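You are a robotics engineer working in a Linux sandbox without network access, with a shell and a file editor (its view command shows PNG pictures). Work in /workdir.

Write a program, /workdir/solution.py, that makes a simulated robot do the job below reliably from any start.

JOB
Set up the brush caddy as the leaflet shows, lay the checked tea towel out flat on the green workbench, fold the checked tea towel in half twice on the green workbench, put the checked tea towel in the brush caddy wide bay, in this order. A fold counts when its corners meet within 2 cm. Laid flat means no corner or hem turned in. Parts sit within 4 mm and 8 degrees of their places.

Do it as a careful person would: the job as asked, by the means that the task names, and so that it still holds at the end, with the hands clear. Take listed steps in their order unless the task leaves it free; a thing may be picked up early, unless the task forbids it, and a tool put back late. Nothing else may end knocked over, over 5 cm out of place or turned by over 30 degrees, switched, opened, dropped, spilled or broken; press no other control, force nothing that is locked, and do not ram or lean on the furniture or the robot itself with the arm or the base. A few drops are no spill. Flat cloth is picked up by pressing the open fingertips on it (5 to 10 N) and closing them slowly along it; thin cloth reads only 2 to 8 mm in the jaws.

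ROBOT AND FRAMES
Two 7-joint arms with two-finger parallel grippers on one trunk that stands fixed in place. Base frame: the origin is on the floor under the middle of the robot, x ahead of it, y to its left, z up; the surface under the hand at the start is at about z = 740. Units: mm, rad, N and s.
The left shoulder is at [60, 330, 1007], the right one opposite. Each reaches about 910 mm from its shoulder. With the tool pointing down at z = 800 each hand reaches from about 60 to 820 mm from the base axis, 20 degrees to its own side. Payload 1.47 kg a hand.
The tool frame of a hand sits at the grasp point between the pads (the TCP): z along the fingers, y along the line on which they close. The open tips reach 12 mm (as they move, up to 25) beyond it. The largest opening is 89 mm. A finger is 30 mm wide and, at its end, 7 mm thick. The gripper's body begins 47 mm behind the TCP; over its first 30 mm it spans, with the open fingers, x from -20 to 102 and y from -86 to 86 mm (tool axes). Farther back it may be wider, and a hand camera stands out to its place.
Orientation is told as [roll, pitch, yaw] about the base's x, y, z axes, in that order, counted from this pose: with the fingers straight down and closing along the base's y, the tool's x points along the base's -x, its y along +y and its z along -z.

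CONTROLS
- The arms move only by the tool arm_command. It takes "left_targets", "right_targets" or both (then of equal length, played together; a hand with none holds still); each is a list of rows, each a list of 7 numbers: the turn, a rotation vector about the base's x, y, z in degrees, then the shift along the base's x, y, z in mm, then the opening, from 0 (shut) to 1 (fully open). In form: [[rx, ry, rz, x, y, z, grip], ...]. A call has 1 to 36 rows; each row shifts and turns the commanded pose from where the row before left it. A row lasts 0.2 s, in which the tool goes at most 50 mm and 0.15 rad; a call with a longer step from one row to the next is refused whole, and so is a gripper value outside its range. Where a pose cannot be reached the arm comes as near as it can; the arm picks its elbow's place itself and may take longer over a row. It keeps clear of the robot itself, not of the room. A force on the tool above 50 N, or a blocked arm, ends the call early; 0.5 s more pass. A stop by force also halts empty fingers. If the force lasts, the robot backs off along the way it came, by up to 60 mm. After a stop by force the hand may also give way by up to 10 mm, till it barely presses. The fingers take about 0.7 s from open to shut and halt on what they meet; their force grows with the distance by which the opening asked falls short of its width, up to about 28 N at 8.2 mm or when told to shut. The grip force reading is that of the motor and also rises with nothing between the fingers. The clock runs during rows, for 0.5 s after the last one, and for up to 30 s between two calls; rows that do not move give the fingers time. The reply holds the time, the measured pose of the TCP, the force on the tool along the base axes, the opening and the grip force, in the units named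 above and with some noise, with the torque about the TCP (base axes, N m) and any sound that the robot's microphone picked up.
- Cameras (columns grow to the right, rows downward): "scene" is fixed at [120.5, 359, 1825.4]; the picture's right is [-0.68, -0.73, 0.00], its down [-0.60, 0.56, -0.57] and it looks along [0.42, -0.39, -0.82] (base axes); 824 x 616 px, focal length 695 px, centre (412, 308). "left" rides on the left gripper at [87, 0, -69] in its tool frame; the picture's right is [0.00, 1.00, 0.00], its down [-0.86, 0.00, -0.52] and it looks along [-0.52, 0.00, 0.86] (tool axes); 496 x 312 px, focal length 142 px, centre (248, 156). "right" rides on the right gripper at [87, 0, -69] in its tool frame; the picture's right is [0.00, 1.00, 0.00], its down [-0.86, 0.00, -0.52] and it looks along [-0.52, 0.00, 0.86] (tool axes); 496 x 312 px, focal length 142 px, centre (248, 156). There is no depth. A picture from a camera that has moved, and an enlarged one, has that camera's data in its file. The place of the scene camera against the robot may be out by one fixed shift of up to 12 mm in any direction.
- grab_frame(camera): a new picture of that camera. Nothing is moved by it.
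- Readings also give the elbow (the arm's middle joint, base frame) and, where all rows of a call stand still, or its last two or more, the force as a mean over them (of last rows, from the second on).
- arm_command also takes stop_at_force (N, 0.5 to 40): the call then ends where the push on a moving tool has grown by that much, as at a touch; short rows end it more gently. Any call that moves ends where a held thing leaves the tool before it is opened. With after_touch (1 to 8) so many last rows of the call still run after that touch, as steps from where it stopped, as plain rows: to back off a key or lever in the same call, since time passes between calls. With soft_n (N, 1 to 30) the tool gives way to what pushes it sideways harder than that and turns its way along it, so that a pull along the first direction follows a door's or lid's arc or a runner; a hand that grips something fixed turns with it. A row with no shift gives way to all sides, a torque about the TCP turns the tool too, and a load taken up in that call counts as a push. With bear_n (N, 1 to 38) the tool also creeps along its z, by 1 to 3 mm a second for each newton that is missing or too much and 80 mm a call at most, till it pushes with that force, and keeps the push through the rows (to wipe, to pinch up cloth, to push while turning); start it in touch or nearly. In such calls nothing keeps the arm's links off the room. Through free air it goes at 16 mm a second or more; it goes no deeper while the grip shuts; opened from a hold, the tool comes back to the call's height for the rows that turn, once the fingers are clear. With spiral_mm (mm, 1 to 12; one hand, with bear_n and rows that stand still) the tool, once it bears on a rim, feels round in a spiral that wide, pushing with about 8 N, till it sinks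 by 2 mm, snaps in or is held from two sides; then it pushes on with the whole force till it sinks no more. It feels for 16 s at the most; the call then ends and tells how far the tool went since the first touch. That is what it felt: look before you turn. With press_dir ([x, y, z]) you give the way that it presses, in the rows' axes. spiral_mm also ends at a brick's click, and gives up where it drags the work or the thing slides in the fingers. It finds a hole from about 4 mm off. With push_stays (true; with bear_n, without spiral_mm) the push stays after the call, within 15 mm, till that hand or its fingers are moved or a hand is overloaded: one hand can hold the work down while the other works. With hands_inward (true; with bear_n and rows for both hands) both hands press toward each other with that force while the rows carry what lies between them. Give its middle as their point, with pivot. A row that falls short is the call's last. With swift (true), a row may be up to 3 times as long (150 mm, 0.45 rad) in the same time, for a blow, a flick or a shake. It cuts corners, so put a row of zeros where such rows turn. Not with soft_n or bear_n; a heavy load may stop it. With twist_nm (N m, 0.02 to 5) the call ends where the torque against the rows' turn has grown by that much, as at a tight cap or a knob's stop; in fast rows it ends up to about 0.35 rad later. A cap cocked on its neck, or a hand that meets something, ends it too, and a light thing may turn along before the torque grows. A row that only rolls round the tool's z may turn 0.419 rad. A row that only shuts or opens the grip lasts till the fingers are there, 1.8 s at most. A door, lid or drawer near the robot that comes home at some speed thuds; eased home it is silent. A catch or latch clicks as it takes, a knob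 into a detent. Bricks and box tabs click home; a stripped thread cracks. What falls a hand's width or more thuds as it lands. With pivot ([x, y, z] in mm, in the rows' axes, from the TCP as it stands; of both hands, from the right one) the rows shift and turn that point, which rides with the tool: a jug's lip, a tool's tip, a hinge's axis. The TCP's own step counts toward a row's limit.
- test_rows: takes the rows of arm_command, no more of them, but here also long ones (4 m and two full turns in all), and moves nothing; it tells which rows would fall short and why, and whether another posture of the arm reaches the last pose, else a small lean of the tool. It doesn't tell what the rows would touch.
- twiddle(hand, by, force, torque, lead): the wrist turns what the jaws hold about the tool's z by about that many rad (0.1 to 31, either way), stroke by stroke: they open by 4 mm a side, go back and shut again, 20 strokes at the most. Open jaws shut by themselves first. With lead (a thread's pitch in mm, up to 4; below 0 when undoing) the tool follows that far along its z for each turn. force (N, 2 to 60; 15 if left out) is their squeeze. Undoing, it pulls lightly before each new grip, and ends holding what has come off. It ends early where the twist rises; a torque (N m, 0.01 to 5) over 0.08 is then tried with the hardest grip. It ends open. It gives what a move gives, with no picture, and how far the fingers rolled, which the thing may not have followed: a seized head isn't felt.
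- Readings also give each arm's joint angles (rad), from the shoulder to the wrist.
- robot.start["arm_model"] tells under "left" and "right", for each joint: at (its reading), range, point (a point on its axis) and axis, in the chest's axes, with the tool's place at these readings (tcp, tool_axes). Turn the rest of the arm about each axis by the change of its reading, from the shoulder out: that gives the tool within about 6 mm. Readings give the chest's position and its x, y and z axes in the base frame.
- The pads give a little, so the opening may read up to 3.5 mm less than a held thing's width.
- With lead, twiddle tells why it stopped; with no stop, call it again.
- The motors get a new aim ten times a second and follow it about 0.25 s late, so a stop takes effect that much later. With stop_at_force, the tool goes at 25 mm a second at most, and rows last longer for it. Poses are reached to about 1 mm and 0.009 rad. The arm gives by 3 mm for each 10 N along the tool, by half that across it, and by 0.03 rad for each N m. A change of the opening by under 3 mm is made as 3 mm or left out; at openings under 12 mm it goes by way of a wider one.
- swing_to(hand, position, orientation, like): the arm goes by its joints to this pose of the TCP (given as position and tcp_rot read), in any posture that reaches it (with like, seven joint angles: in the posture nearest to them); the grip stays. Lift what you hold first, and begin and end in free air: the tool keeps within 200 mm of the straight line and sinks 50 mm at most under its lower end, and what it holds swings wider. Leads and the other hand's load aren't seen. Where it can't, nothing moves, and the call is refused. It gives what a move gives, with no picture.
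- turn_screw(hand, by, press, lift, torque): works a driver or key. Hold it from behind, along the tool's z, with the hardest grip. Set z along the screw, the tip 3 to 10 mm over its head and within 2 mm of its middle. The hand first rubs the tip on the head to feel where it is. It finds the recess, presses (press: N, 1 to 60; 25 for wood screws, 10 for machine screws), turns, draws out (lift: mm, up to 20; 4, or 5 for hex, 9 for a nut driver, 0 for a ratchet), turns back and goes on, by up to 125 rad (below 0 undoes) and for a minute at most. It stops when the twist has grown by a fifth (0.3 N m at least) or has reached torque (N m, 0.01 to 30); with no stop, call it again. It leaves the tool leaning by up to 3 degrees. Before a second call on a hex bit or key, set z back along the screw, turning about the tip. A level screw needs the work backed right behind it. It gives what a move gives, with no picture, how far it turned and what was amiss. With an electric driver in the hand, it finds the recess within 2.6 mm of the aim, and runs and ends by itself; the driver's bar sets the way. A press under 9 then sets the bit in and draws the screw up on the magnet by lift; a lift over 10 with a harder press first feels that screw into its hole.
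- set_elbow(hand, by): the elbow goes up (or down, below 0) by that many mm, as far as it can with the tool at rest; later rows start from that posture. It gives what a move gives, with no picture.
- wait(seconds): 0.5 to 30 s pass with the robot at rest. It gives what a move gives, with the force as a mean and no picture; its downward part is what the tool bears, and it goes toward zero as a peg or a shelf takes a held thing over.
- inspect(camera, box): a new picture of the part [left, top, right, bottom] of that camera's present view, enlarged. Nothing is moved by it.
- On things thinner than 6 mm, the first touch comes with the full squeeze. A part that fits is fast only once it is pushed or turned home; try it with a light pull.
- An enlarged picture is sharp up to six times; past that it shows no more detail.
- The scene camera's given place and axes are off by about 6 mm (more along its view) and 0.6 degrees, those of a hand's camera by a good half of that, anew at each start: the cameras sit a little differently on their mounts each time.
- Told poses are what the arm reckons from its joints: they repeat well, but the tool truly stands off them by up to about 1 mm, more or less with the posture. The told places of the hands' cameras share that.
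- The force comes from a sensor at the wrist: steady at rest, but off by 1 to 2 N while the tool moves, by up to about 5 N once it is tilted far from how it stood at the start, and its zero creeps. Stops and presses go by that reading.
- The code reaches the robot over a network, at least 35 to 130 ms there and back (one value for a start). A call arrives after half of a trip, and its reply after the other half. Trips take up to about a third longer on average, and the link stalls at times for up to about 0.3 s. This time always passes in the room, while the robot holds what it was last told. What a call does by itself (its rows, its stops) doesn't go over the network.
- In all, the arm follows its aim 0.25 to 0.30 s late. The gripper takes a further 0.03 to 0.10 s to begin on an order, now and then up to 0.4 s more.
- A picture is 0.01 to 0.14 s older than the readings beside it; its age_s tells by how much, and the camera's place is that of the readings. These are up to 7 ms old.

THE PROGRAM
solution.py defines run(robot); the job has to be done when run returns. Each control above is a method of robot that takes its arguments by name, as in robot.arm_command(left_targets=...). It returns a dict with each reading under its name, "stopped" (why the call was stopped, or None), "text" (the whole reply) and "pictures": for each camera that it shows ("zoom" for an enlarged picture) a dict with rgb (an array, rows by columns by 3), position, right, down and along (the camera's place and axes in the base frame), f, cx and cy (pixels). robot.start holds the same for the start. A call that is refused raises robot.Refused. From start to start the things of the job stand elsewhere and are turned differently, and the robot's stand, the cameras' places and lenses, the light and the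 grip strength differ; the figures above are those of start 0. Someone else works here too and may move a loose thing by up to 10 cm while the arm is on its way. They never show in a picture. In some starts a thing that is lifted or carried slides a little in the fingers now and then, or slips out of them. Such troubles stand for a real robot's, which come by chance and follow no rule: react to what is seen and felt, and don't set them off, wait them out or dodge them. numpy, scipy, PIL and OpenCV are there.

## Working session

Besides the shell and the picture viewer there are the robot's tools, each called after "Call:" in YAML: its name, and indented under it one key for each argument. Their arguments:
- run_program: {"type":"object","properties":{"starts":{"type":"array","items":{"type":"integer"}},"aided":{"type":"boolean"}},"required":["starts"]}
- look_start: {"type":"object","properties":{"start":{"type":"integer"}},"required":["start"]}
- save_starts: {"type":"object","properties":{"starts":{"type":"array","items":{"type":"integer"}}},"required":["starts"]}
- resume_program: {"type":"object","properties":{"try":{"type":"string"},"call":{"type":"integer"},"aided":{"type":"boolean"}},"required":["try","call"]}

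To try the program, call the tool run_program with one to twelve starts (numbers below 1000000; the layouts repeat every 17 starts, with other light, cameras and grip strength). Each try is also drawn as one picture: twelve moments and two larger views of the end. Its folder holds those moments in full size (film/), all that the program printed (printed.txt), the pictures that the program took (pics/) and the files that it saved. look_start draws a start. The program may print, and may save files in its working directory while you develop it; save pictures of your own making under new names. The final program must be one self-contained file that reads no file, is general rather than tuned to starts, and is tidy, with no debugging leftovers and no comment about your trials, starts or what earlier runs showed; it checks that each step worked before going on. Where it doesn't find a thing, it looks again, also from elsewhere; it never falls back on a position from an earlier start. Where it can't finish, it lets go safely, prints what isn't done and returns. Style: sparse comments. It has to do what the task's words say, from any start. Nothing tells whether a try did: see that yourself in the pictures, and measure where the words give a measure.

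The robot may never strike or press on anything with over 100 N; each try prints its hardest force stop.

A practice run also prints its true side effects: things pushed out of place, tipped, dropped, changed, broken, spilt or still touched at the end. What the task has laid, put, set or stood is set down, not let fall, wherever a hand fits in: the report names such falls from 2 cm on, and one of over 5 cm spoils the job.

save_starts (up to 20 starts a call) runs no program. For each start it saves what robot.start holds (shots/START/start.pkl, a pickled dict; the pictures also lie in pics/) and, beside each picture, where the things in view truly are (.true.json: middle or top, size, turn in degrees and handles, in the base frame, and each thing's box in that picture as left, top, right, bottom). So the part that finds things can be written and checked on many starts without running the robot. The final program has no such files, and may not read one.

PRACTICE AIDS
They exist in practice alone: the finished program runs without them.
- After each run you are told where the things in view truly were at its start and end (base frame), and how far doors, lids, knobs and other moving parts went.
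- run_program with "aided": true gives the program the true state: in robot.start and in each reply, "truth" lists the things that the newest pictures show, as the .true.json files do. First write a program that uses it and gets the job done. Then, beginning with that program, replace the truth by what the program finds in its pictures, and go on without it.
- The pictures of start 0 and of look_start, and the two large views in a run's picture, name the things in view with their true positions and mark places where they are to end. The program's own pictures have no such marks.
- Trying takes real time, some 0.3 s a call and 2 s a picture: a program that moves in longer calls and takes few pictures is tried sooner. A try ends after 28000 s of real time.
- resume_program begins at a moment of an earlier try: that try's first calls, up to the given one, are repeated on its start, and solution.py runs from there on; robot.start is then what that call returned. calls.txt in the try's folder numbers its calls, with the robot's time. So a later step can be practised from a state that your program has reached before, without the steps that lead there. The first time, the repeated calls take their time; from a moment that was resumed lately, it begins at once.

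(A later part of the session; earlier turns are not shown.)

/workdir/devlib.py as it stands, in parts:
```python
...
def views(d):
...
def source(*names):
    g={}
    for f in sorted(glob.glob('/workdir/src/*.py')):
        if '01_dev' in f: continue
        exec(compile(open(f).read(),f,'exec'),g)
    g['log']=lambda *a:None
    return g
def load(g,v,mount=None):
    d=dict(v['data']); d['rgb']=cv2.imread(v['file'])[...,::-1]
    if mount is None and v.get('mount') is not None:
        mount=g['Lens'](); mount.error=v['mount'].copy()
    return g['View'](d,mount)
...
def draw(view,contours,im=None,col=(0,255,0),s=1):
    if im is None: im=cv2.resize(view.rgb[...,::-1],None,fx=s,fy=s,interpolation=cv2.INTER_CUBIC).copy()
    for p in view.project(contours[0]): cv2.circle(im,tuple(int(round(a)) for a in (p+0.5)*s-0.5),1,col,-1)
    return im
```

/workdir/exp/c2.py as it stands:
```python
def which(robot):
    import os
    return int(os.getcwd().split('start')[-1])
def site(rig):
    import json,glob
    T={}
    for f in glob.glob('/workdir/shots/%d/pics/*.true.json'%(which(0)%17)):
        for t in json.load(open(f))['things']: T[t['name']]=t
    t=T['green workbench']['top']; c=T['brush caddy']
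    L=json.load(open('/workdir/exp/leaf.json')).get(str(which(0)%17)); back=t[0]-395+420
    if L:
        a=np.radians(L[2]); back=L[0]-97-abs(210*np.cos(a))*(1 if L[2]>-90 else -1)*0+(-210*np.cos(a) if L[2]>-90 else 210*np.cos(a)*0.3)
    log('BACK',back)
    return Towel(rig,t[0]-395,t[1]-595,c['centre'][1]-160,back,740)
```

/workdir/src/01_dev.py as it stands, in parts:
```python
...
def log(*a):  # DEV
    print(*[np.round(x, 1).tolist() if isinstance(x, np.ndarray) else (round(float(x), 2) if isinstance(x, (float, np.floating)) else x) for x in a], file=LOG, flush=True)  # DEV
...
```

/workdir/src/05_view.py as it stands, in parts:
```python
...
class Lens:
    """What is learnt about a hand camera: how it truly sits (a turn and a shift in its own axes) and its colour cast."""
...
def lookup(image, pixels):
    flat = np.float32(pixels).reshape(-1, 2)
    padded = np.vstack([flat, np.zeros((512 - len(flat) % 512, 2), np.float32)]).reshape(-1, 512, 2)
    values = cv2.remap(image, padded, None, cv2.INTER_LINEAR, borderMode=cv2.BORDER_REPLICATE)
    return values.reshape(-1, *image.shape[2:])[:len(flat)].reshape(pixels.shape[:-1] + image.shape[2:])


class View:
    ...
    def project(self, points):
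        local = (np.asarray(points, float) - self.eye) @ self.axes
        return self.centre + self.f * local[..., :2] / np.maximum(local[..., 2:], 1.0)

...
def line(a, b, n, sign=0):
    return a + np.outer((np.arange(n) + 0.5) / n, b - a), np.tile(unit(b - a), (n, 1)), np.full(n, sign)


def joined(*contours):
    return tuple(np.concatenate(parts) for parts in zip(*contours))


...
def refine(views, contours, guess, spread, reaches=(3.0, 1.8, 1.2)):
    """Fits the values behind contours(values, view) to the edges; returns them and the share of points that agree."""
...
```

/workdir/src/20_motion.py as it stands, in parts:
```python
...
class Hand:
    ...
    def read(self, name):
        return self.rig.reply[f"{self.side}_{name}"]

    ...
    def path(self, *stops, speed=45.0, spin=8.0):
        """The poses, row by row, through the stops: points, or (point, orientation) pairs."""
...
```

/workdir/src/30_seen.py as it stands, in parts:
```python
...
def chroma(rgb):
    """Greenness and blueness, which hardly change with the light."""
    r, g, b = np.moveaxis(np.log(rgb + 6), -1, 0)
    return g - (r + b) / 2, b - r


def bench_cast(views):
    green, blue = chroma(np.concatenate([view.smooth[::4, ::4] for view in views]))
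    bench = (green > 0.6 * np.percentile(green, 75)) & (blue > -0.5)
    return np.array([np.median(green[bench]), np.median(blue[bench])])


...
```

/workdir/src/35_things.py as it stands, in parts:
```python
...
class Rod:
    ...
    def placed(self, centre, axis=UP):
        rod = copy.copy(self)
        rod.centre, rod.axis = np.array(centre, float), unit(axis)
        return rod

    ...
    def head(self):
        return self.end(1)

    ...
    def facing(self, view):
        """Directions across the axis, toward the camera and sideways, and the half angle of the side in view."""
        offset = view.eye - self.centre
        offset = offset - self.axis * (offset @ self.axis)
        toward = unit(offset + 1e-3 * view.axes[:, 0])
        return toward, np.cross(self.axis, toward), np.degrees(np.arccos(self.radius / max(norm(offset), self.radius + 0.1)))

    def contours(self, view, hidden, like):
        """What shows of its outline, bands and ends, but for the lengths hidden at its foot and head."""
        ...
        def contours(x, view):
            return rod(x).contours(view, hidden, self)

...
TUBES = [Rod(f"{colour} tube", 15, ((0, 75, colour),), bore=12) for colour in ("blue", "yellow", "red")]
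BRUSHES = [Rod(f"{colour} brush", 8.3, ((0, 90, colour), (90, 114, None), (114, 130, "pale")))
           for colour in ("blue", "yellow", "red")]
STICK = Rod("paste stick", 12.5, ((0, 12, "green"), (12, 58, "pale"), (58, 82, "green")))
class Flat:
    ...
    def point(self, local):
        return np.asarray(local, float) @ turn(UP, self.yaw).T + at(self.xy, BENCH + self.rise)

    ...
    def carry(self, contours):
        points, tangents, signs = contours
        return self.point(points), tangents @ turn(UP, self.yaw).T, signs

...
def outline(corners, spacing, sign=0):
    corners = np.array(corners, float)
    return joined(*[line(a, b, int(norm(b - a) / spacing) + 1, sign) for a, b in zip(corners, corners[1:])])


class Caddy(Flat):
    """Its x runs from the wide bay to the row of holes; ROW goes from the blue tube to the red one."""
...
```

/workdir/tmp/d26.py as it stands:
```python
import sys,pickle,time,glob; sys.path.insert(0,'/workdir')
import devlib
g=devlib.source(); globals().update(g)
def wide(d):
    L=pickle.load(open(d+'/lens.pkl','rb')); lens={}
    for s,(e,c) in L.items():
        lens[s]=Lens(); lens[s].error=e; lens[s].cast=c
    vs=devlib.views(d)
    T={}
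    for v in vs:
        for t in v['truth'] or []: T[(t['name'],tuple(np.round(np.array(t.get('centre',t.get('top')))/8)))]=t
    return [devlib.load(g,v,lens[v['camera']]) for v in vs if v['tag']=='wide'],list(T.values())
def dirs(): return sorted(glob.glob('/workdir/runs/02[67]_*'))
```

```bash
cd /workdir; for n in 3 13; do echo == $n; grep -v '^   \.\|^PART\|^FIND\|^CAL\|^CARRY' runs/028_start$n/log.txt | cut -c1-150; done; echo == 5; grep -v '^   \.\|^PART\|^FIND\|^CAL\|^CARRY' runs/028_start5/log.txt | cut -c1-150 | head -48; echo == 0; tail -22 runs/028_start0/log.txt | head -12| cut -c1-330
```

```text
== 3
MOVE blue tube right 2.22 14
PICK blue tube 0.85 [-1.2, -0.6, -0.0] [0.9, 0.1, 100.0] miss [-1.5, 0.4, 0.5] tilt 0 yaw 145.0
PUT blue tube 0.56 [-1.4, -0.7] 0.24 miss [-0.5, 0.1, -1.0] tilt 0 yaw 160.0
SHORT [-0.1, 0.3, 8.6]
SPIRAL [0.8, 0.7, -3.2]
CHECK blue tube 0.94 [0.2, 0.7, -0.8] [-0.4, -0.2, 100.0] miss [-1.1, -0.9, 1.9] tilt 0 yaw 161.0
MOVE yellow tube left 4.87 14
PICK yellow tube 0.98 [2.5, 2.7, 0.3] [0.8, 1.3, 100.0] miss [1.4, 3.7, 0.8] tilt 0 yaw -93.0
PUT yellow tube 0.48 [-0.7, 2.3] 0.56 miss [-2.4, 2.4, -0.5] tilt 0 yaw -17.0
SHORT [-0.2, 0.0, 10.6]
SPIRAL [0.0, 0.0, -2.0]
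CHECK yellow tube 0.99 [1.9, -1.1, 0.1] [-0.5, 0.4, 100.0] miss [-2.0, 2.0, 1.7] tilt 0 yaw -11.0
MOVE red tube right 1.6 14
PICK red tube 0.95 [0.9, -0.3, 0.0] [0.3, -0.1, 100.0] miss [0.1, 0.5, 0.5] tilt 0 yaw -93.0
PUT red tube 0.39 [3.6, -1.8] -0.59 miss [-1.1, -0.0, -0.1] tilt 1 yaw 117.0
SHORT [-0.6, 0.0, 9.4]
SPIRAL [0.1, -0.3, -1.5]
CHECK red tube 0.98 [-0.2, -0.8, -0.8] [-0.6, -0.1, 100.0] miss [-0.1, 0.8, 1.7] tilt 0 yaw 116.0
MOVE blue brush left 0.87 61
PICK blue brush 0.6 [0.5, -0.1, 0.1] [-0.6, 0.5, 100.0] miss [-0.2, 0.9, 0.1] tilt 0 yaw -93.0
PUT blue brush 0.47 [0.6, 1.3] -0.26 miss [-1.0, 1.2, -0.2] tilt 0 yaw -108.0
SHORT [-0.1, -0.1, -1.4]
CHECK blue brush 0.61 [1.8, -2.3, 0.3] [-1.1, 2.8, 100.0] miss [-0.9, 2.2, 1.3] tilt 0 yaw -108.0
MOVE yellow brush left 0.85 61
PICK yellow brush 0.62 [1.1, 0.4, 0.1] [-0.9, -0.0, 100.0] miss [0.1, 0.9, 0.1] tilt 0 yaw -93.0
PUT yellow brush 0.47 [-1.0, 0.3] 0.36 miss [-0.1, 0.4, 0.5] tilt 0 yaw -123.0
SHORT [0.4, 0.2, -1.7]
CHECK yellow brush 0.61 [1.1, -0.6, 1.6] [0.0, 0.5, 100.0] miss [-0.4, 0.8, 1.1] tilt 0 yaw -123.0
MOVE red brush right 0.63 61
PICK red brush 0.5 [1.5, -0.1, 0.1] [-1.2, -0.2, 100.0] miss [0.3, 0.4, 0.1] tilt 0 yaw -93.0
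PUT red brush 0.5 [1.1, -0.9] -0.53 miss [-1.2, 0.0, -0.7] tilt 0 yaw -77.0
SHORT [-0.3, 1.0, -1.9]
CHECK red brush 0.49 [1.3, 1.9, 1.8] [1.2, 0.4, 100.0] miss [-0.0, -1.1, 1.1] tilt 0 yaw -78.0
MOVE paste stick left 1.42 20
PICK paste stick 0.58 [1.0, 0.9, 0.0] [0.2, -0.4, 100.0] miss [-0.1, 1.3, 0.0] tilt 0 yaw 62.0
PUT paste stick 0.38 [1.1, 1.3] -0.1 miss [0.6, 1.4, -0.5] tilt 0 yaw 2.0
SHORT [0.1, 0.1, -1.5]
CHECK paste stick 0.71 [-0.1, 0.7, 0.4] [0.4, 0.7, 100.0] miss [0.8, 1.2, 1.2] tilt 0 yaw 2.0
MOVE paste stick right 1.75 20
PICK paste stick 0.64 [0.3, -1.0, -0.1] [1.0, 1.0, 100.0] miss [-1.3, -0.4, -0.1] tilt 0 yaw 25.0
PUT paste stick 0.46 [-2.3, -2.4] 0.39 miss [-0.1, 1.5, -0.3] tilt 0 yaw -95.0
SHORT [-0.3, 0.3, -1.8]
CHECK paste stick 0.83 [-1.0, -0.7, -2.1] [-0.2, 2.6, 100.0] miss [0.3, 0.8, 1.1] tilt 0 yaw -95.0
MOVE paste stick right 1.12 20
PICK paste stick 0.8 [-0.2, -0.7, -0.1] [0.7, -0.1, 100.0] miss [-1.2, -0.5, -0.1] tilt 0 yaw 68.0
PUT paste stick 0.32 [-0.1, 0.6] 0.13 miss [-0.8, 0.3, -0.3] tilt 0 yaw -8.0
SHORT [0.3, 0.3, -1.1]
CHECK paste stick 0.74 [0.2, 0.1, -1.9] [-0.5, 3.1, 100.0] miss [-0.5, 0.0, 0.9] tilt 0 yaw -7.0
MOVE handle right 8.97 33
PICK handle 0.76 [-2.9, 1.4, -0.0] [0.0, 0.0, 100.0] miss [-2.5, 1.5, -2.0] tilt 0 yaw -93.0
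PUT handle 0.32 [1.1, 0.4] -0.21 miss [0.4, -0.3, -1.7] tilt 1 yaw -178.0
SHORT [0.1, 0.4, 1.3]
CHECK handle 0.87 [-1.1, -0.8, -1.1] [0.0, 0.0, 100.0] miss [-0.6, 0.5, 0.0] tilt 0 yaw -179.0
== 13
MOVE blue tube left 4.33 14
PICK blue tube 0.99 [-0.0, 0.0, -0.1] [0.3, 0.0, 100.0] miss [-0.3, -0.3, 0.4] tilt 0 yaw -90.0
PUT blue tube 0.4 [0.0, -0.1] -0.14 miss [-0.4, 0.2, -0.2] tilt 0 yaw -75.0
SHORT [0.9, 0.3, 10.1]
SPIRAL [-0.5, -1.4, -1.0]
CHECK blue tube 0.98 [-1.5, -1.6, -0.4] [0.2, 0.0, 100.0] miss [1.3, 1.3, 1.2] tilt 0 yaw -77.0
MOVE yellow tube right 0.55 14
PICK yellow tube 0.68 [-1.2, 0.1, 0.0] [-0.3, 0.2, 100.0] miss [-1.3, -0.1, 0.5] tilt 0 yaw -91.0
PUT yellow tube 0.46 [-2.9, -1.7] -0.65 miss [-1.3, -1.1, -0.1] tilt 0 yaw -62.0
SHORT [0.2, -0.2, -0.6]
CHECK yellow tube 0.95 [0.2, 0.2, -0.2] [-0.2, -0.4, 100.0] miss [-0.6, -0.4, 1.0] tilt 0 yaw -62.0
MOVE red tube right 1.93 14
PICK red tube 0.98 [0.8, 0.7, 0.0] [0.6, 0.3, 100.0] miss [0.5, 0.6, 0.5] tilt 0 yaw -90.0
PUT red tube 0.44 [1.4, 0.6] 0.38 miss [-1.0, -0.9, -0.4] tilt 0 yaw 135.0
SHORT [0.2, 0.3, 11.3]
SPIRAL [0.5, 0.3, -0.9]
CHECK red tube 0.99 [0.4, -0.3, 0.3] [-0.1, -0.5, 100.0] miss [-0.6, 0.4, 1.2] tilt 0 yaw 136.0
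MOVE blue brush right 1.28 61
PICK blue brush 0.31 [0.3, 0.4, 0.1] [-0.4, -0.4, 100.0] miss [0.0, 0.2, 0.1] tilt 0 yaw -90.0
PUT blue brush 0.5 [0.3, 0.3] 0.11 miss [-0.2, -1.1, 0.0] tilt 0 yaw -75.0
SHORT [0.4, -0.0, -0.5]
CHECK blue brush 0.17 [1.2, 1.3, 1.9] [0.6, 0.3, 100.0] miss [-0.6, -0.6, 0.8] tilt 0 yaw -75.0
MOVE yellow brush left 1.46 61
PICK yellow brush 0.38 [0.6, -0.5, 0.0] [-1.1, 0.4, 100.0] miss [0.4, -0.9, 0.0] tilt 0 yaw -90.0
PUT yellow brush 0.25 [-1.7, -1.7] -0.71 miss [0.4, -0.8, 0.0] tilt 1 yaw -106.0
SHORT [0.1, -0.5, -0.5]
CHECK yellow brush 0.34 [-0.4, -1.0, -1.5] [-3.0, 2.9, 99.9] miss [0.7, -1.2, 0.8] tilt 0 yaw -106.0
MOVE red brush right 1.05 61
PICK red brush 0.31 [-0.8, -0.6, 0.1] [-1.0, -0.4, 100.0] miss [0.1, -0.2, 0.1] tilt 0 yaw -90.0
PUT red brush 0.51 [2.3, 1.5] 0.82 miss [0.2, -1.0, -0.1] tilt 0 yaw -60.0
SHORT [-0.6, -0.1, -0.9]
CHECK red brush 0.16 [0.7, 1.8, -0.8] [-2.9, -3.2, 99.9] miss [0.0, -0.6, 0.8] tilt 0 yaw -59.0
MOVE paste stick right 0.5 20
PICK paste stick 0.73 [-1.1, -1.3, 0.0] [0.7, 0.3, 100.0] miss [-1.3, -0.5, 0.0] tilt 0 yaw 119.0
PUT paste stick 0.39 [-0.9, -0.3] -0.22 miss [0.3, -1.8, 0.0] tilt 0 yaw 179.0
SHORT [-0.0, 0.6, -0.5]
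CHECK paste stick 0.9 [0.4, 1.9, -1.0] [-0.9, -7.0, 99.7] miss [-0.1, -1.2, 0.7] tilt 0 yaw 179.0
MOVE paste stick right 0.39 20
PICK paste stick 0.83 [-0.6, 0.4, -0.1] [0.6, -0.0, 100.0] miss [-1.4, 0.2, -0.1] tilt 0 yaw 27.0
PUT paste stick 0.37 [-0.1, 0.2] -0.12 miss [0.7, -2.0, 1.8] tilt 1 yaw 117.0
SHORT [0.3, 0.2, 0.6]
CHECK paste stick 0.86 [-0.4, 3.0, -1.3] [0.3, -7.4, 99.7] miss [0.2, -1.7, 0.6] tilt 0 yaw 116.0
MOVE paste stick right 0.44 20
PICK paste stick 0.67 [-1.3, -1.5, 0.0] [0.9, 0.1, 100.0] miss [-0.7, -0.6, 0.0] tilt 0 yaw -172.0
PUT paste stick 0.25 [0.4, -0.2] 0.08 miss [0.6, -0.6, -1.1] tilt 1 yaw -111.0
SHORT [0.8, 0.3, -1.2]
CHECK paste stick 0.88 [0.5, 1.9, -1.2] [0.6, -7.0, 99.8] miss [-0.5, -0.6, 0.6] tilt 0 yaw -112.0
MOVE handle right 8.7 33
PICK handle 0.8 [0.3, -0.2, 0.0] [0.0, 0.0, 100.0] miss [0.4, -0.6, -0.2] tilt 0 yaw -90.0
PUT handle 0.26 [-0.7, -0.1] -0.37 miss [0.8, -0.1, 0.5] tilt 0 yaw 177.0
SHORT [0.1, 0.3, 20.8]
SPIRAL [-2.3, 3.9, 14.6]
PUT handle 0.22 [-2.3, 4.9] 1.4 miss [0.7, -0.1, 0.9] tilt 6 yaw 176.0
SHORT [-0.1, -0.5, 36.9]
SPIRAL [-4.5, -0.6, -0.7]
CHECK handle 0.71 [3.8, -0.9, 0.1] [0.0, 0.0, 100.0] miss [3.2, 0.4, 0.0] tilt 0 yaw 177.0
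== 5
MOVE blue tube right 2.92 14
PICK blue tube 0.96 [0.0, -0.3, -0.2] [-0.2, 0.2, 100.0] miss [-0.7, -0.9, 0.3] tilt 0 yaw -89.0
PUT blue tube 0.54 [-1.2, -0.2] 0.32 miss [0.6, 0.1, -0.1] tilt 1 yaw 136.0
SHORT [0.8, 0.6, 0.7]
CHECK blue tube 0.91 [-1.0, 0.9, -0.4] [-0.4, 0.2, 100.0] miss [-0.7, -0.6, -0.1] tilt 0 yaw 137.0
MOVE yellow tube right 3.3 14
PICK yellow tube 0.99 [-0.4, -0.7, -0.2] [-0.1, 0.1, 100.0] miss [-1.2, -0.2, 0.3] tilt 0 yaw -89.0
PUT yellow tube 0.56 [-0.0, 0.2] -0.21 miss [0.9, 0.4, 1.1] tilt 1 yaw 120.0
SHORT [0.1, 1.0, 15.0]
SPIRAL [1.1, 0.7, 0.9]
CHECK yellow tube 0.96 [-1.2, 1.2, -0.7] [-0.4, 0.2, 100.0] miss [-0.1, -1.1, -0.0] tilt 0 yaw 120.0
MOVE red tube left 5.11 14
PICK red tube 0.91 [0.9, -0.8, -0.1] [47.4, 88.0, 1.1] miss [0.5, -0.9, 0.9] tilt 90 yaw 152.0
PUT red tube 0.3 [1.5, 1.7] -1.39 miss [-0.8, 0.8, 0.8] tilt 0 yaw -10.0
SHORT [0.1, -0.1, 0.7]
CHECK red tube 0.73 [-1.5, -1.3, 1.0] [-2.1, -2.1, 100.0] miss [-0.6, 0.2, -0.0] tilt 0 yaw -12.0
MOVE blue brush right 2.53 61
PICK blue brush 0.64 [0.2, 0.1, 0.1] [-0.5, 0.5, 100.0] miss [0.0, 0.0, 0.1] tilt 0 yaw -89.0
PUT blue brush 0.48 [-2.5, -1.4] 0.83 miss [0.0, -0.5, -0.9] tilt 0 yaw -105.0
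SHORT [0.4, -0.1, -0.2]
CHECK blue brush 0.72 [-0.0, -0.3, 1.6] [1.8, 0.3, 100.0] miss [1.2, 0.6, -0.5] tilt 0 yaw -103.0
MOVE yellow brush right 1.25 61
PICK yellow brush 0.6 [0.1, 0.4, 0.0] [-0.6, -0.1, 100.0] miss [0.6, 0.3, 0.0] tilt 0 yaw -89.0
PUT yellow brush 0.55 [-0.0, 0.1] 0.11 miss [-0.7, -0.4, -0.6] tilt 0 yaw -119.0
SHORT [0.4, 0.2, -0.7]
CHECK yellow brush 0.65 [1.9, 1.1, 2.1] [1.6, -0.1, 100.0] miss [-0.7, -0.7, -0.4] tilt 0 yaw -119.0
MOVE red brush right 0.53 61
PICK red brush 0.58 [-0.1, 0.6, 0.0] [-0.3, 0.1, 100.0] miss [0.6, 0.9, 0.0] tilt 0 yaw -89.0
PUT red brush 0.48 [1.6, 0.6] -0.54 miss [-0.5, 0.3, -0.1] tilt 0 yaw -104.0
SHORT [-0.6, 0.1, 0.2]
CHECK red brush 0.55 [-0.8, 0.4, 2.0] [1.6, 0.2, 100.0] miss [1.0, -0.1, -0.3] tilt 0 yaw -105.0
MOVE paste stick right 4.54 20
PICK paste stick 0.67 [-1.1, 0.4, -0.1] [1.4, 0.3, 100.0] miss [-1.4, 0.0, -0.1] tilt 0 yaw -89.0
PUT paste stick 0.51 [-1.0, -0.4] 0.56 miss [0.1, 0.1, -0.1] tilt 0 yaw -164.0
SHORT [-0.1, 0.1, 0.1]
CHECK paste stick 0.9 [0.0, 0.2, -1.5] [-2.6, 4.1, 99.9] miss [-0.0, -0.2, -0.2] tilt 0 yaw -163.0
MOVE paste stick right 1.32 20
PICK paste stick 0.86 [0.5, 0.5, -0.1] [1.9, -0.5, 100.0] miss [-0.7, 0.2, -0.1] tilt 0 yaw 14.0
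PUT paste stick 0.39 [-0.2, -0.4] 0.08 miss [-0.2, -0.4, 0.2] tilt 1 yaw -61.0
SHORT [0.4, -0.1, 0.7]
CHECK paste stick 0.72 [0.8, 1.4, -0.9] [-0.4, -4.3, 99.9] miss [-1.2, -0.8, -0.2] tilt 0 yaw -61.0
MOVE paste stick right 0.83 20
PICK paste stick 0.18 [1.3, 0.7, -0.1] [-0.3, -0.4, 100.0] miss [0.2, 0.7, -0.1] tilt 0 yaw 151.0
FAILED Failed('the paste stick is no longer there')
Traceback (most recent call last):
  File "solution.py", line 1714, in run
    try: A.run()
         ~~~~~^^
== 0
CARRY 910.0 16.52
   . 74.0 rt66 l 10 [660.7, 73.9, 910.7] y179 l45 j3 0.0 F [0.2, 0.3, 0.1] g 42.0 0.0  
   . 75.4 rt67 l 4 [666.8, 73.2, 841.7] y180 l44 j3 -0.1 F [0.6, 0.3, 34.3] g 42.0 0.1  
PICK blue tube 1.0 [2.5, -1.4, -0.2] [100.0, -2.0, -0.6] miss [1.9, 0.8, 0.8] tilt 90 yaw -91.0
   . 76.4 rt69 l 1 [667.1, 71.5, 840.9] y180 l44 j3 -0.1 F [-0.7, 0.3, 3.1] g 42.0 0.0  stops so far: 1, the hardest at 56 N | stopped in row 1 (left hand): the force on the tool passed its limit at 56 N (the readings are from after the stop); the commanded pose is now the measured one
   . 77.4 rt70 l 2 [668.3, 71.5, 842.2] y180 l45 j3 -0.1 F [-0.1, 0.3, 1.0] g 42.0 0.1 {'stop_at_force': 4} stops so far: 1, the hardest at 56 N | stopped in row 1 (left hand): the force on the tool changed by as much as was asked; the commanded pose now lies on the row's line, as far along as the tool got
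   . 78.3 rt71 l 1 [668.5, 72.9, 841.8] y-180 l44 j3 -0.1 F [1.6, 0.1, 34.3] g 42.0 0.1  stops so far: 1, the hardest at 56 N
FAILED Failed('something is in the way of the blue tube')
Traceback (most recent call last):
  File "solution.py", line 1714, in run
    try: A.run()
         ~~~~~^^
```

```bash
cd /workdir; cat > tmp/notes.py <<'EOF'
import sys,pickle,time,glob; sys.path.insert(0,'/workdir')
import devlib
g=devlib.source(); globals().update(g)
def rebuild(d):
    if not isinstance(d,dict): return d
    if 'bands' in d:
        r=[k for k in TUBES+BRUSHES+[STICK] if k.name==d['name']][0]; return r.placed(d['centre'],d['axis'])
    if 'xy' in d: return d
def notes(d):
    out=[]
    with open(d+'/notes.pkl','rb') as f:
        while True:
            try: out.append(pickle.load(f))
            except EOFError: break
    vs=devlib.views(d); casts={}
    for s in ('left','right'): casts[s]=bench_cast([devlib.load(g,v) for v in vs[:13] if v['camera']==s and v['tag']=='wide'])
    for o in out:
        v=vs[o['n']-1]; o['v']=v; view=devlib.load(g,v); view.lens.cast=casts[v['camera']]; o['view']=view
        for k in list(o):
            if isinstance(o[k],dict) and k!='v':
                x=rebuild(o[k])
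                if isinstance(x,dict): x=(Caddy if k in('caddy','before') else Handle)(*x['xy'],x['yaw'],x['rise'])
                o[k]=x
    return out
def shape(t,view,hidden=(0,0)):
    return t.contours(view,hidden,t) if isinstance(t,Rod) else t.carry(t.EDGES)
EOF
cat > tmp/n1.py <<'EOF'
import sys; sys.path.insert(0,'/workdir/tmp')
from notes import *
A=notes('/workdir/runs/028_start13'); B=notes('/workdir/runs/028_start5')
ims=[]
for o in [B[-1],A[11],A[17], A[1],A[10],A[19], B[7],A[28],A[29]]:
    t=o.get('seen') or o['nominal']; v=o['view']
    im=devlib.draw(v,shape(t,v))
    if 'caddy' in o: devlib.draw(v,shape(o['caddy'],v),im,(255,0,255))
    ims.append(im)
    if isinstance(t,Rod) and o['kind']!='put':
        toward=t.facing(v)[0]
        print(t.name,[np.round(np.array(chroma(lookup(v.smooth,v.project((t.foot+h*t.axis+t.radius*toward)[None])))).ravel()-v.lens.cast,2).tolist() for h in np.linspace(0.3,0.97,6)*t.length],np.round(np.array(chroma(lookup(v.smooth,v.project(t.head[None])))).ravel()-v.lens.cast,2))
cv2.imwrite('/workdir/tmp/m.png',np.vstack([np.hstack(ims[i:i+3]) for i in (0,3,6)]))
EOF
python3 tmp/n1.py
```

```text
paste stick [[-0.10999999940395355, -1.0399999618530273], [-0.10999999940395355, -1.0499999523162842], [-0.11999999731779099, -0.9599999785423279], [-0.12999999523162842, -0.8799999952316284], [0.10000000149011612, -0.4399999976158142], [0.07999999821186066, -0.38999998569488525]] [ 0.15 -0.13]
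blue brush [[-0.10999999940395355, 0.7099999785423279], [-0.20999999344348907, 0.8700000047683716], [-0.20999999344348907, 0.4000000059604645], [-0.12999999523162842, -0.49000000953674316], [-0.11999999731779099, -0.5400000214576721], [-0.07000000029802322, -0.9100000262260437]] [-0.06 -0.98]
red brush [[-0.6899999976158142, -1.899999976158142], [-0.6899999976158142, -1.75], [-0.49000000953674316, -1.5399999618530273], [-0.14000000059604645, -0.699999988079071], [-0.12999999523162842, -0.7099999785423279], [-0.05000000074505806, -1.0399999618530273]] [-0.1  -0.87]
```

View /workdir/tmp/m.png

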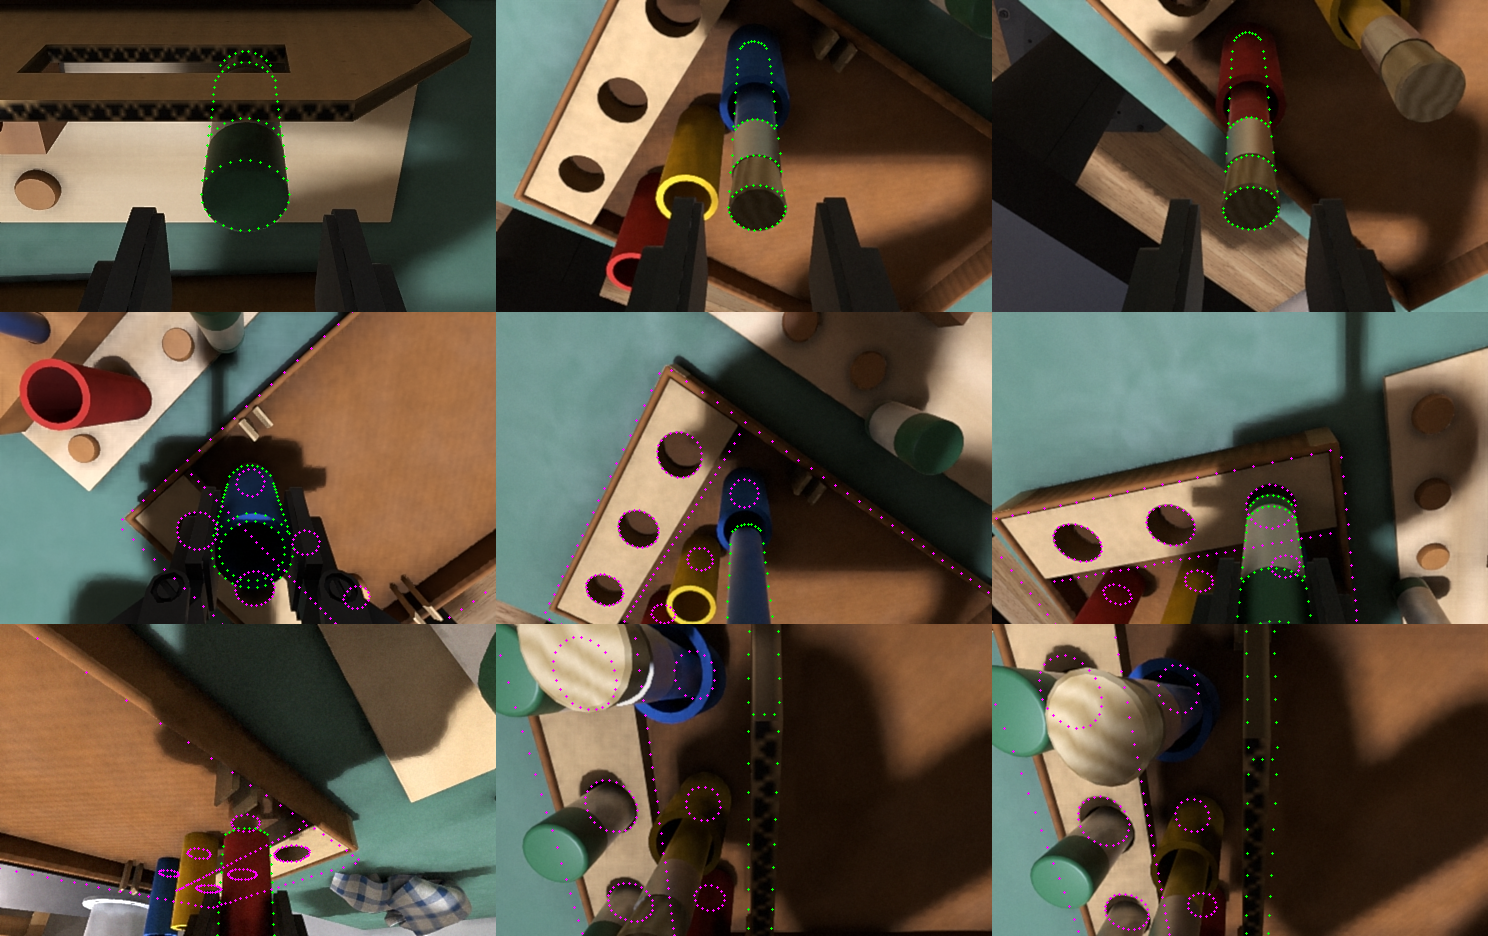

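```bash
cd /workdir; cat > tmp/c1.py <<'EOF'
import sys; sys.path.insert(0,'/workdir/tmp')
from d26 import *
import re
data=[]
for d in sorted(glob.glob('/workdir/runs/026_*')):
    L=pickle.load(open(d+'/lens.pkl','rb')); vs=devlib.views(d); cal={}
    for l in open(d+'/log.txt'):
        if l.startswith('CAL'): cal[l.split()[1]]=eval(re.search(r'\[.*?\]',l).group())
    for s in cal:
        lens=Lens(); lens.error=L[s][0]
        V=[devlib.load(g,v,lens) for v in vs[12:20] if v['camera']==s]
        rims=joined(Caddy.HOLE_RIMS,Caddy.PEG_RIMS)
        x,q=refine(V,lambda x,v:Caddy(*x).carry(rims),cal[s],[1,1,1,1],(1.2,))
        data+=[(v,Caddy(*x)) for v in V]
own={id(v):c for v,c in data}; V=[v for v,c in data]
def test(name,f,guess):
    x,q=refine(V,lambda x,v:own[id(v)].carry(f(x)),guess,[3]*len(guess),(2,1.5,1.2)); print(name,x.round(2),round(q,2))
test('end outer',lambda x:outline([(x[0],-95,x[1]),(x[0],95,x[1])],5),[155,39])
test('end inner',lambda x:outline([(x[0],-90,x[1]),(x[0],90,x[1])],5),[151,39])
test('side outer',lambda x:joined(outline([(0,x[0],x[1]),(150,x[0],x[1])],5),outline([(0,-x[0],x[1]),(150,-x[0],x[1])],5)),[100,39])
test('side inner',lambda x:joined(outline([(0,x[0],x[1]),(150,x[0],x[1])],5),outline([(0,-x[0],x[1]),(150,-x[0],x[1])],5)),[96,39])
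test('strip',lambda x:outline([(x[0],-90,x[1]),(x[0],90,x[1])],5),[100,28])
ims=[]
for k in (0,1,2,3):
    v,c=data[8*4+k]; im=devlib.draw(v,c.carry(c.EDGES),s=2); ims.append(im)
cv2.imwrite('/workdir/tmp/m.png',np.vstack([np.hstack(ims[:2]),np.hstack(ims[2:])]))
EOF
python3 tmp/c1.py
```

```text
end outer [155.03  28.79] 0.98
end inner [149.93  38.72] 0.8
side outer [96.88 49.46] 0.08
side inner [99.9  29.07] 0.95
strip [99.79 29.59] 0.15
```

View /workdir/tmp/m.png

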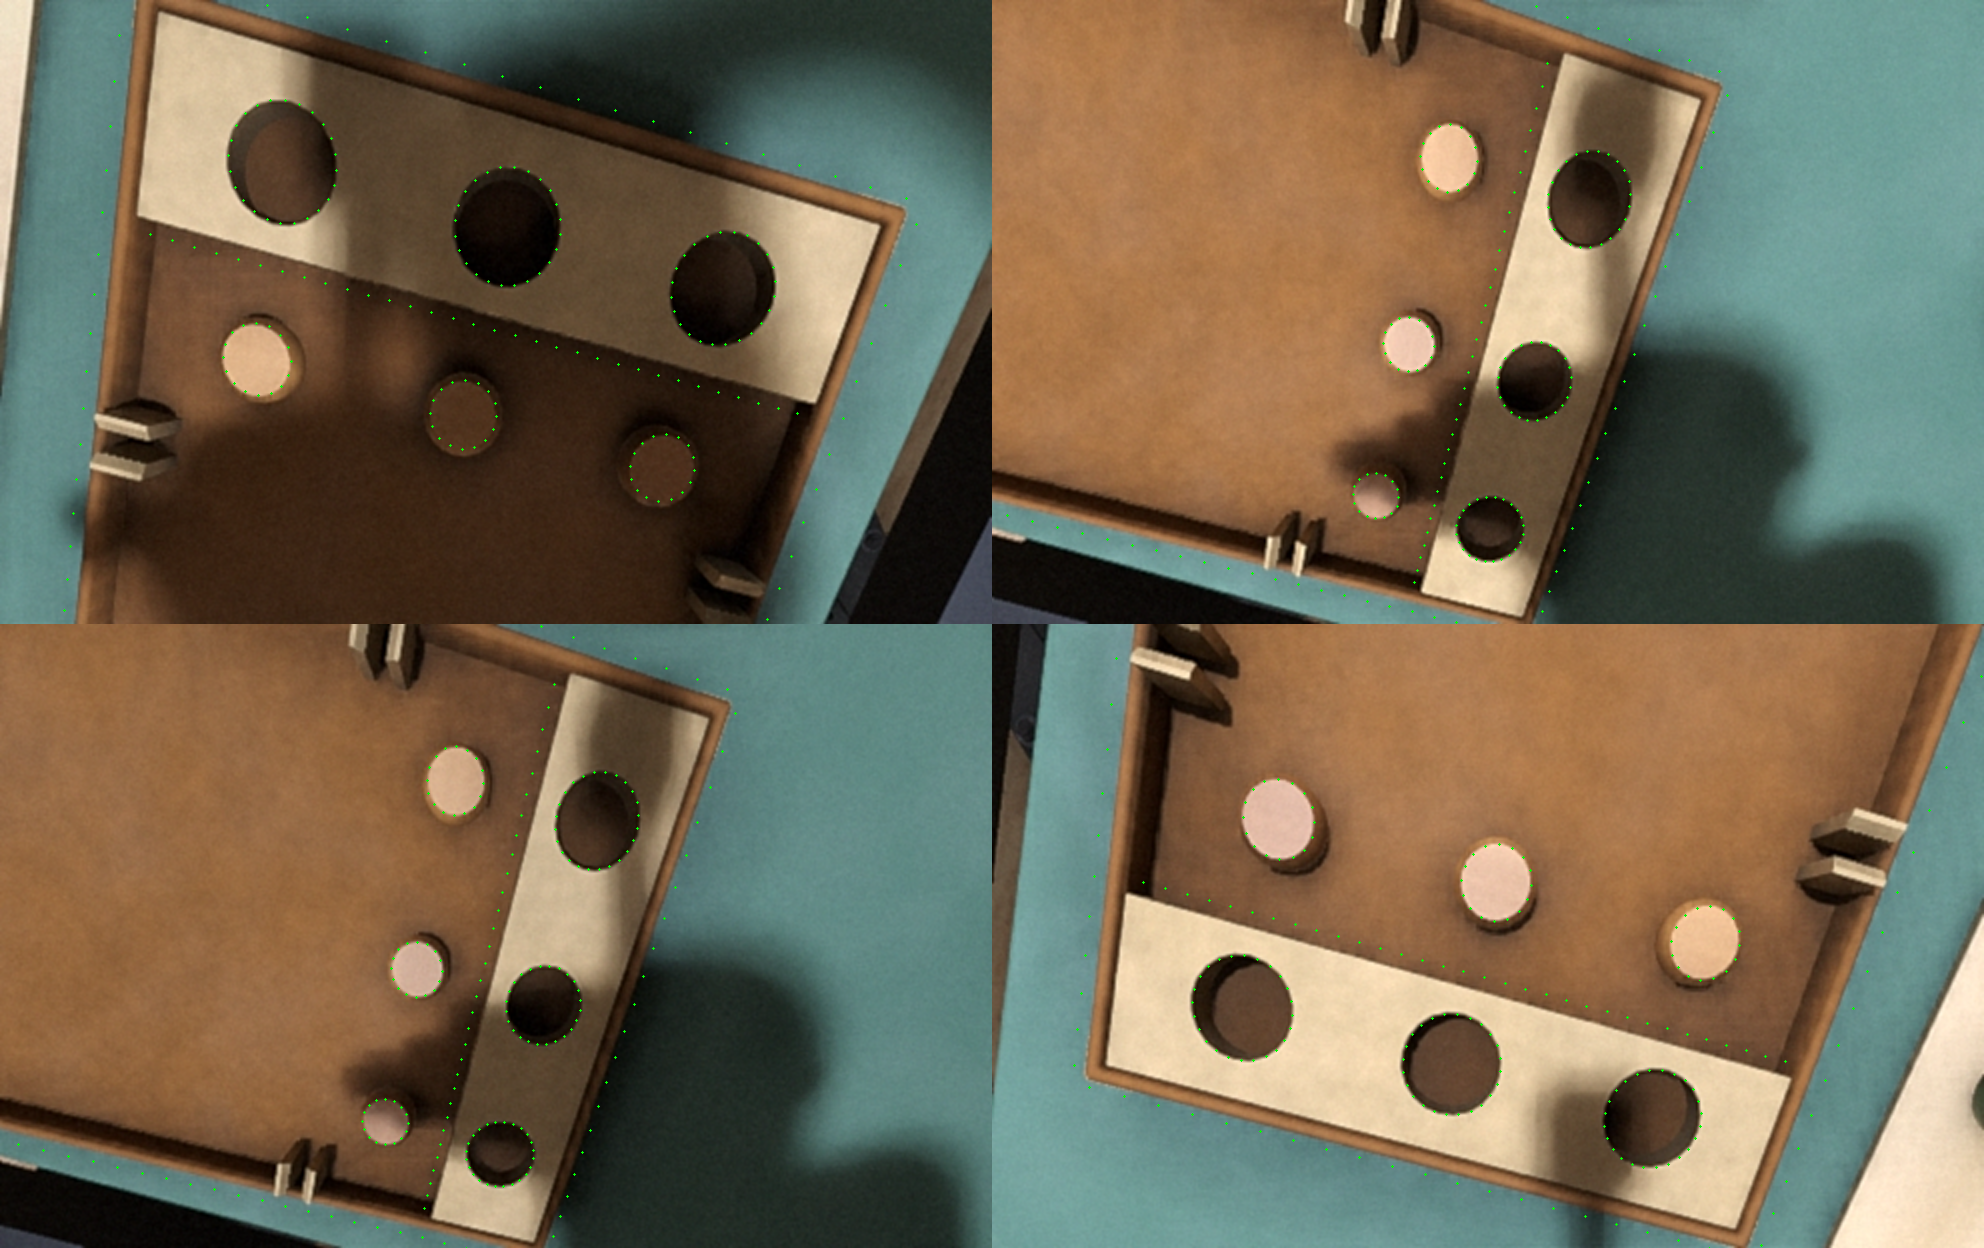

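```bash
cd /workdir; python3 - <<'EOF'
s=open('tmp/c1.py').read()
s=s[:s.index("test('end outer'")]+'''
test('end outer',lambda x:outline([(x[0],-95,x[1]),(x[0],95,x[1])],5),[155,29])
test('side outer',lambda x:joined(outline([(0,x[0],x[1]),(150,x[0],x[1])],5),outline([(0,-x[0],x[1]),(150,-x[0],x[1])],5)),[100,29])
for sg in (1,-1):
  test('strip in',lambda x:outline([(x[0],90,x[1]),(x[0],-90,x[1])],5,sg),[104,28])
  test('strip out',lambda x:outline([(x[0],-90,x[1]),(x[0],90,x[1])],5,sg),[150,28])
  test('strip sides',lambda x:joined(outline([(147,x[0],x[1]),(107,x[0],x[1])],5,sg),outline([(107,-x[0],x[1]),(147,-x[0],x[1])],5,sg)),[95,28])
def jaws(x):
    u,gap,w,a,b,z=x; out=[]
    for sv in (-1,1):
        for su in (-1,1):
            lo,hi=sorted([u+su*gap,u+su*(gap+w)]); c,d=sorted([sv*a,sv*b])
            out+=[line(np.array([hi,c+1,z]),np.array([hi,d-1,z]),4,1),line(np.array([lo,d-1,z]),np.array([lo,c+1,z]),4,1),line(np.array([hi-.5,d,z]),np.array([lo+.5,d,z]),2,1),line(np.array([lo+.5,c,z]),np.array([hi-.5,c,z]),2,1)]
    return joined(*out)
test('jaws',jaws,[45.3,3.8,3,82,97,41])
ims=[]
for k in (0,3):
    v,c=data[8*4+k]; x,q=refine(V,lambda x,v:own[id(v)].carry(jaws(x)),[45.3,3.8,3,82,97,41],[3]*6,(2,1.5,1.2)); im=devlib.draw(v,c.carry(jaws(x)),s=6)
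    for sv in (-1,1):
        p=(v.project(c.point([45,sv*88,35]))*6).astype(int); im2=cv2.copyMakeBorder(im,200,200,200,200,0); ims.append(im2[p[1]:p[1]+400,p[0]:p[0]+400])
cv2.imwrite('/workdir/tmp/m.png',np.hstack(ims))
'''
open('tmp/c2.py','w').write(s)
EOF
python3 tmp/c2.py
```

```text
end outer [155.03  28.76] 1.0
side outer [99.92 29.01] 0.95
strip in [103.9   28.04] 0.99
strip out [149.81  28.19] 1.0
strip sides [94.89 27.88] 0.96
strip in [106.66  27.98] 0.01
strip out [152.02  28.59] 0.89
strip sides [96.95 28.56] 0.76
jaws [45.93  4.37  3.31 81.4  95.57 40.95] 0.81
```

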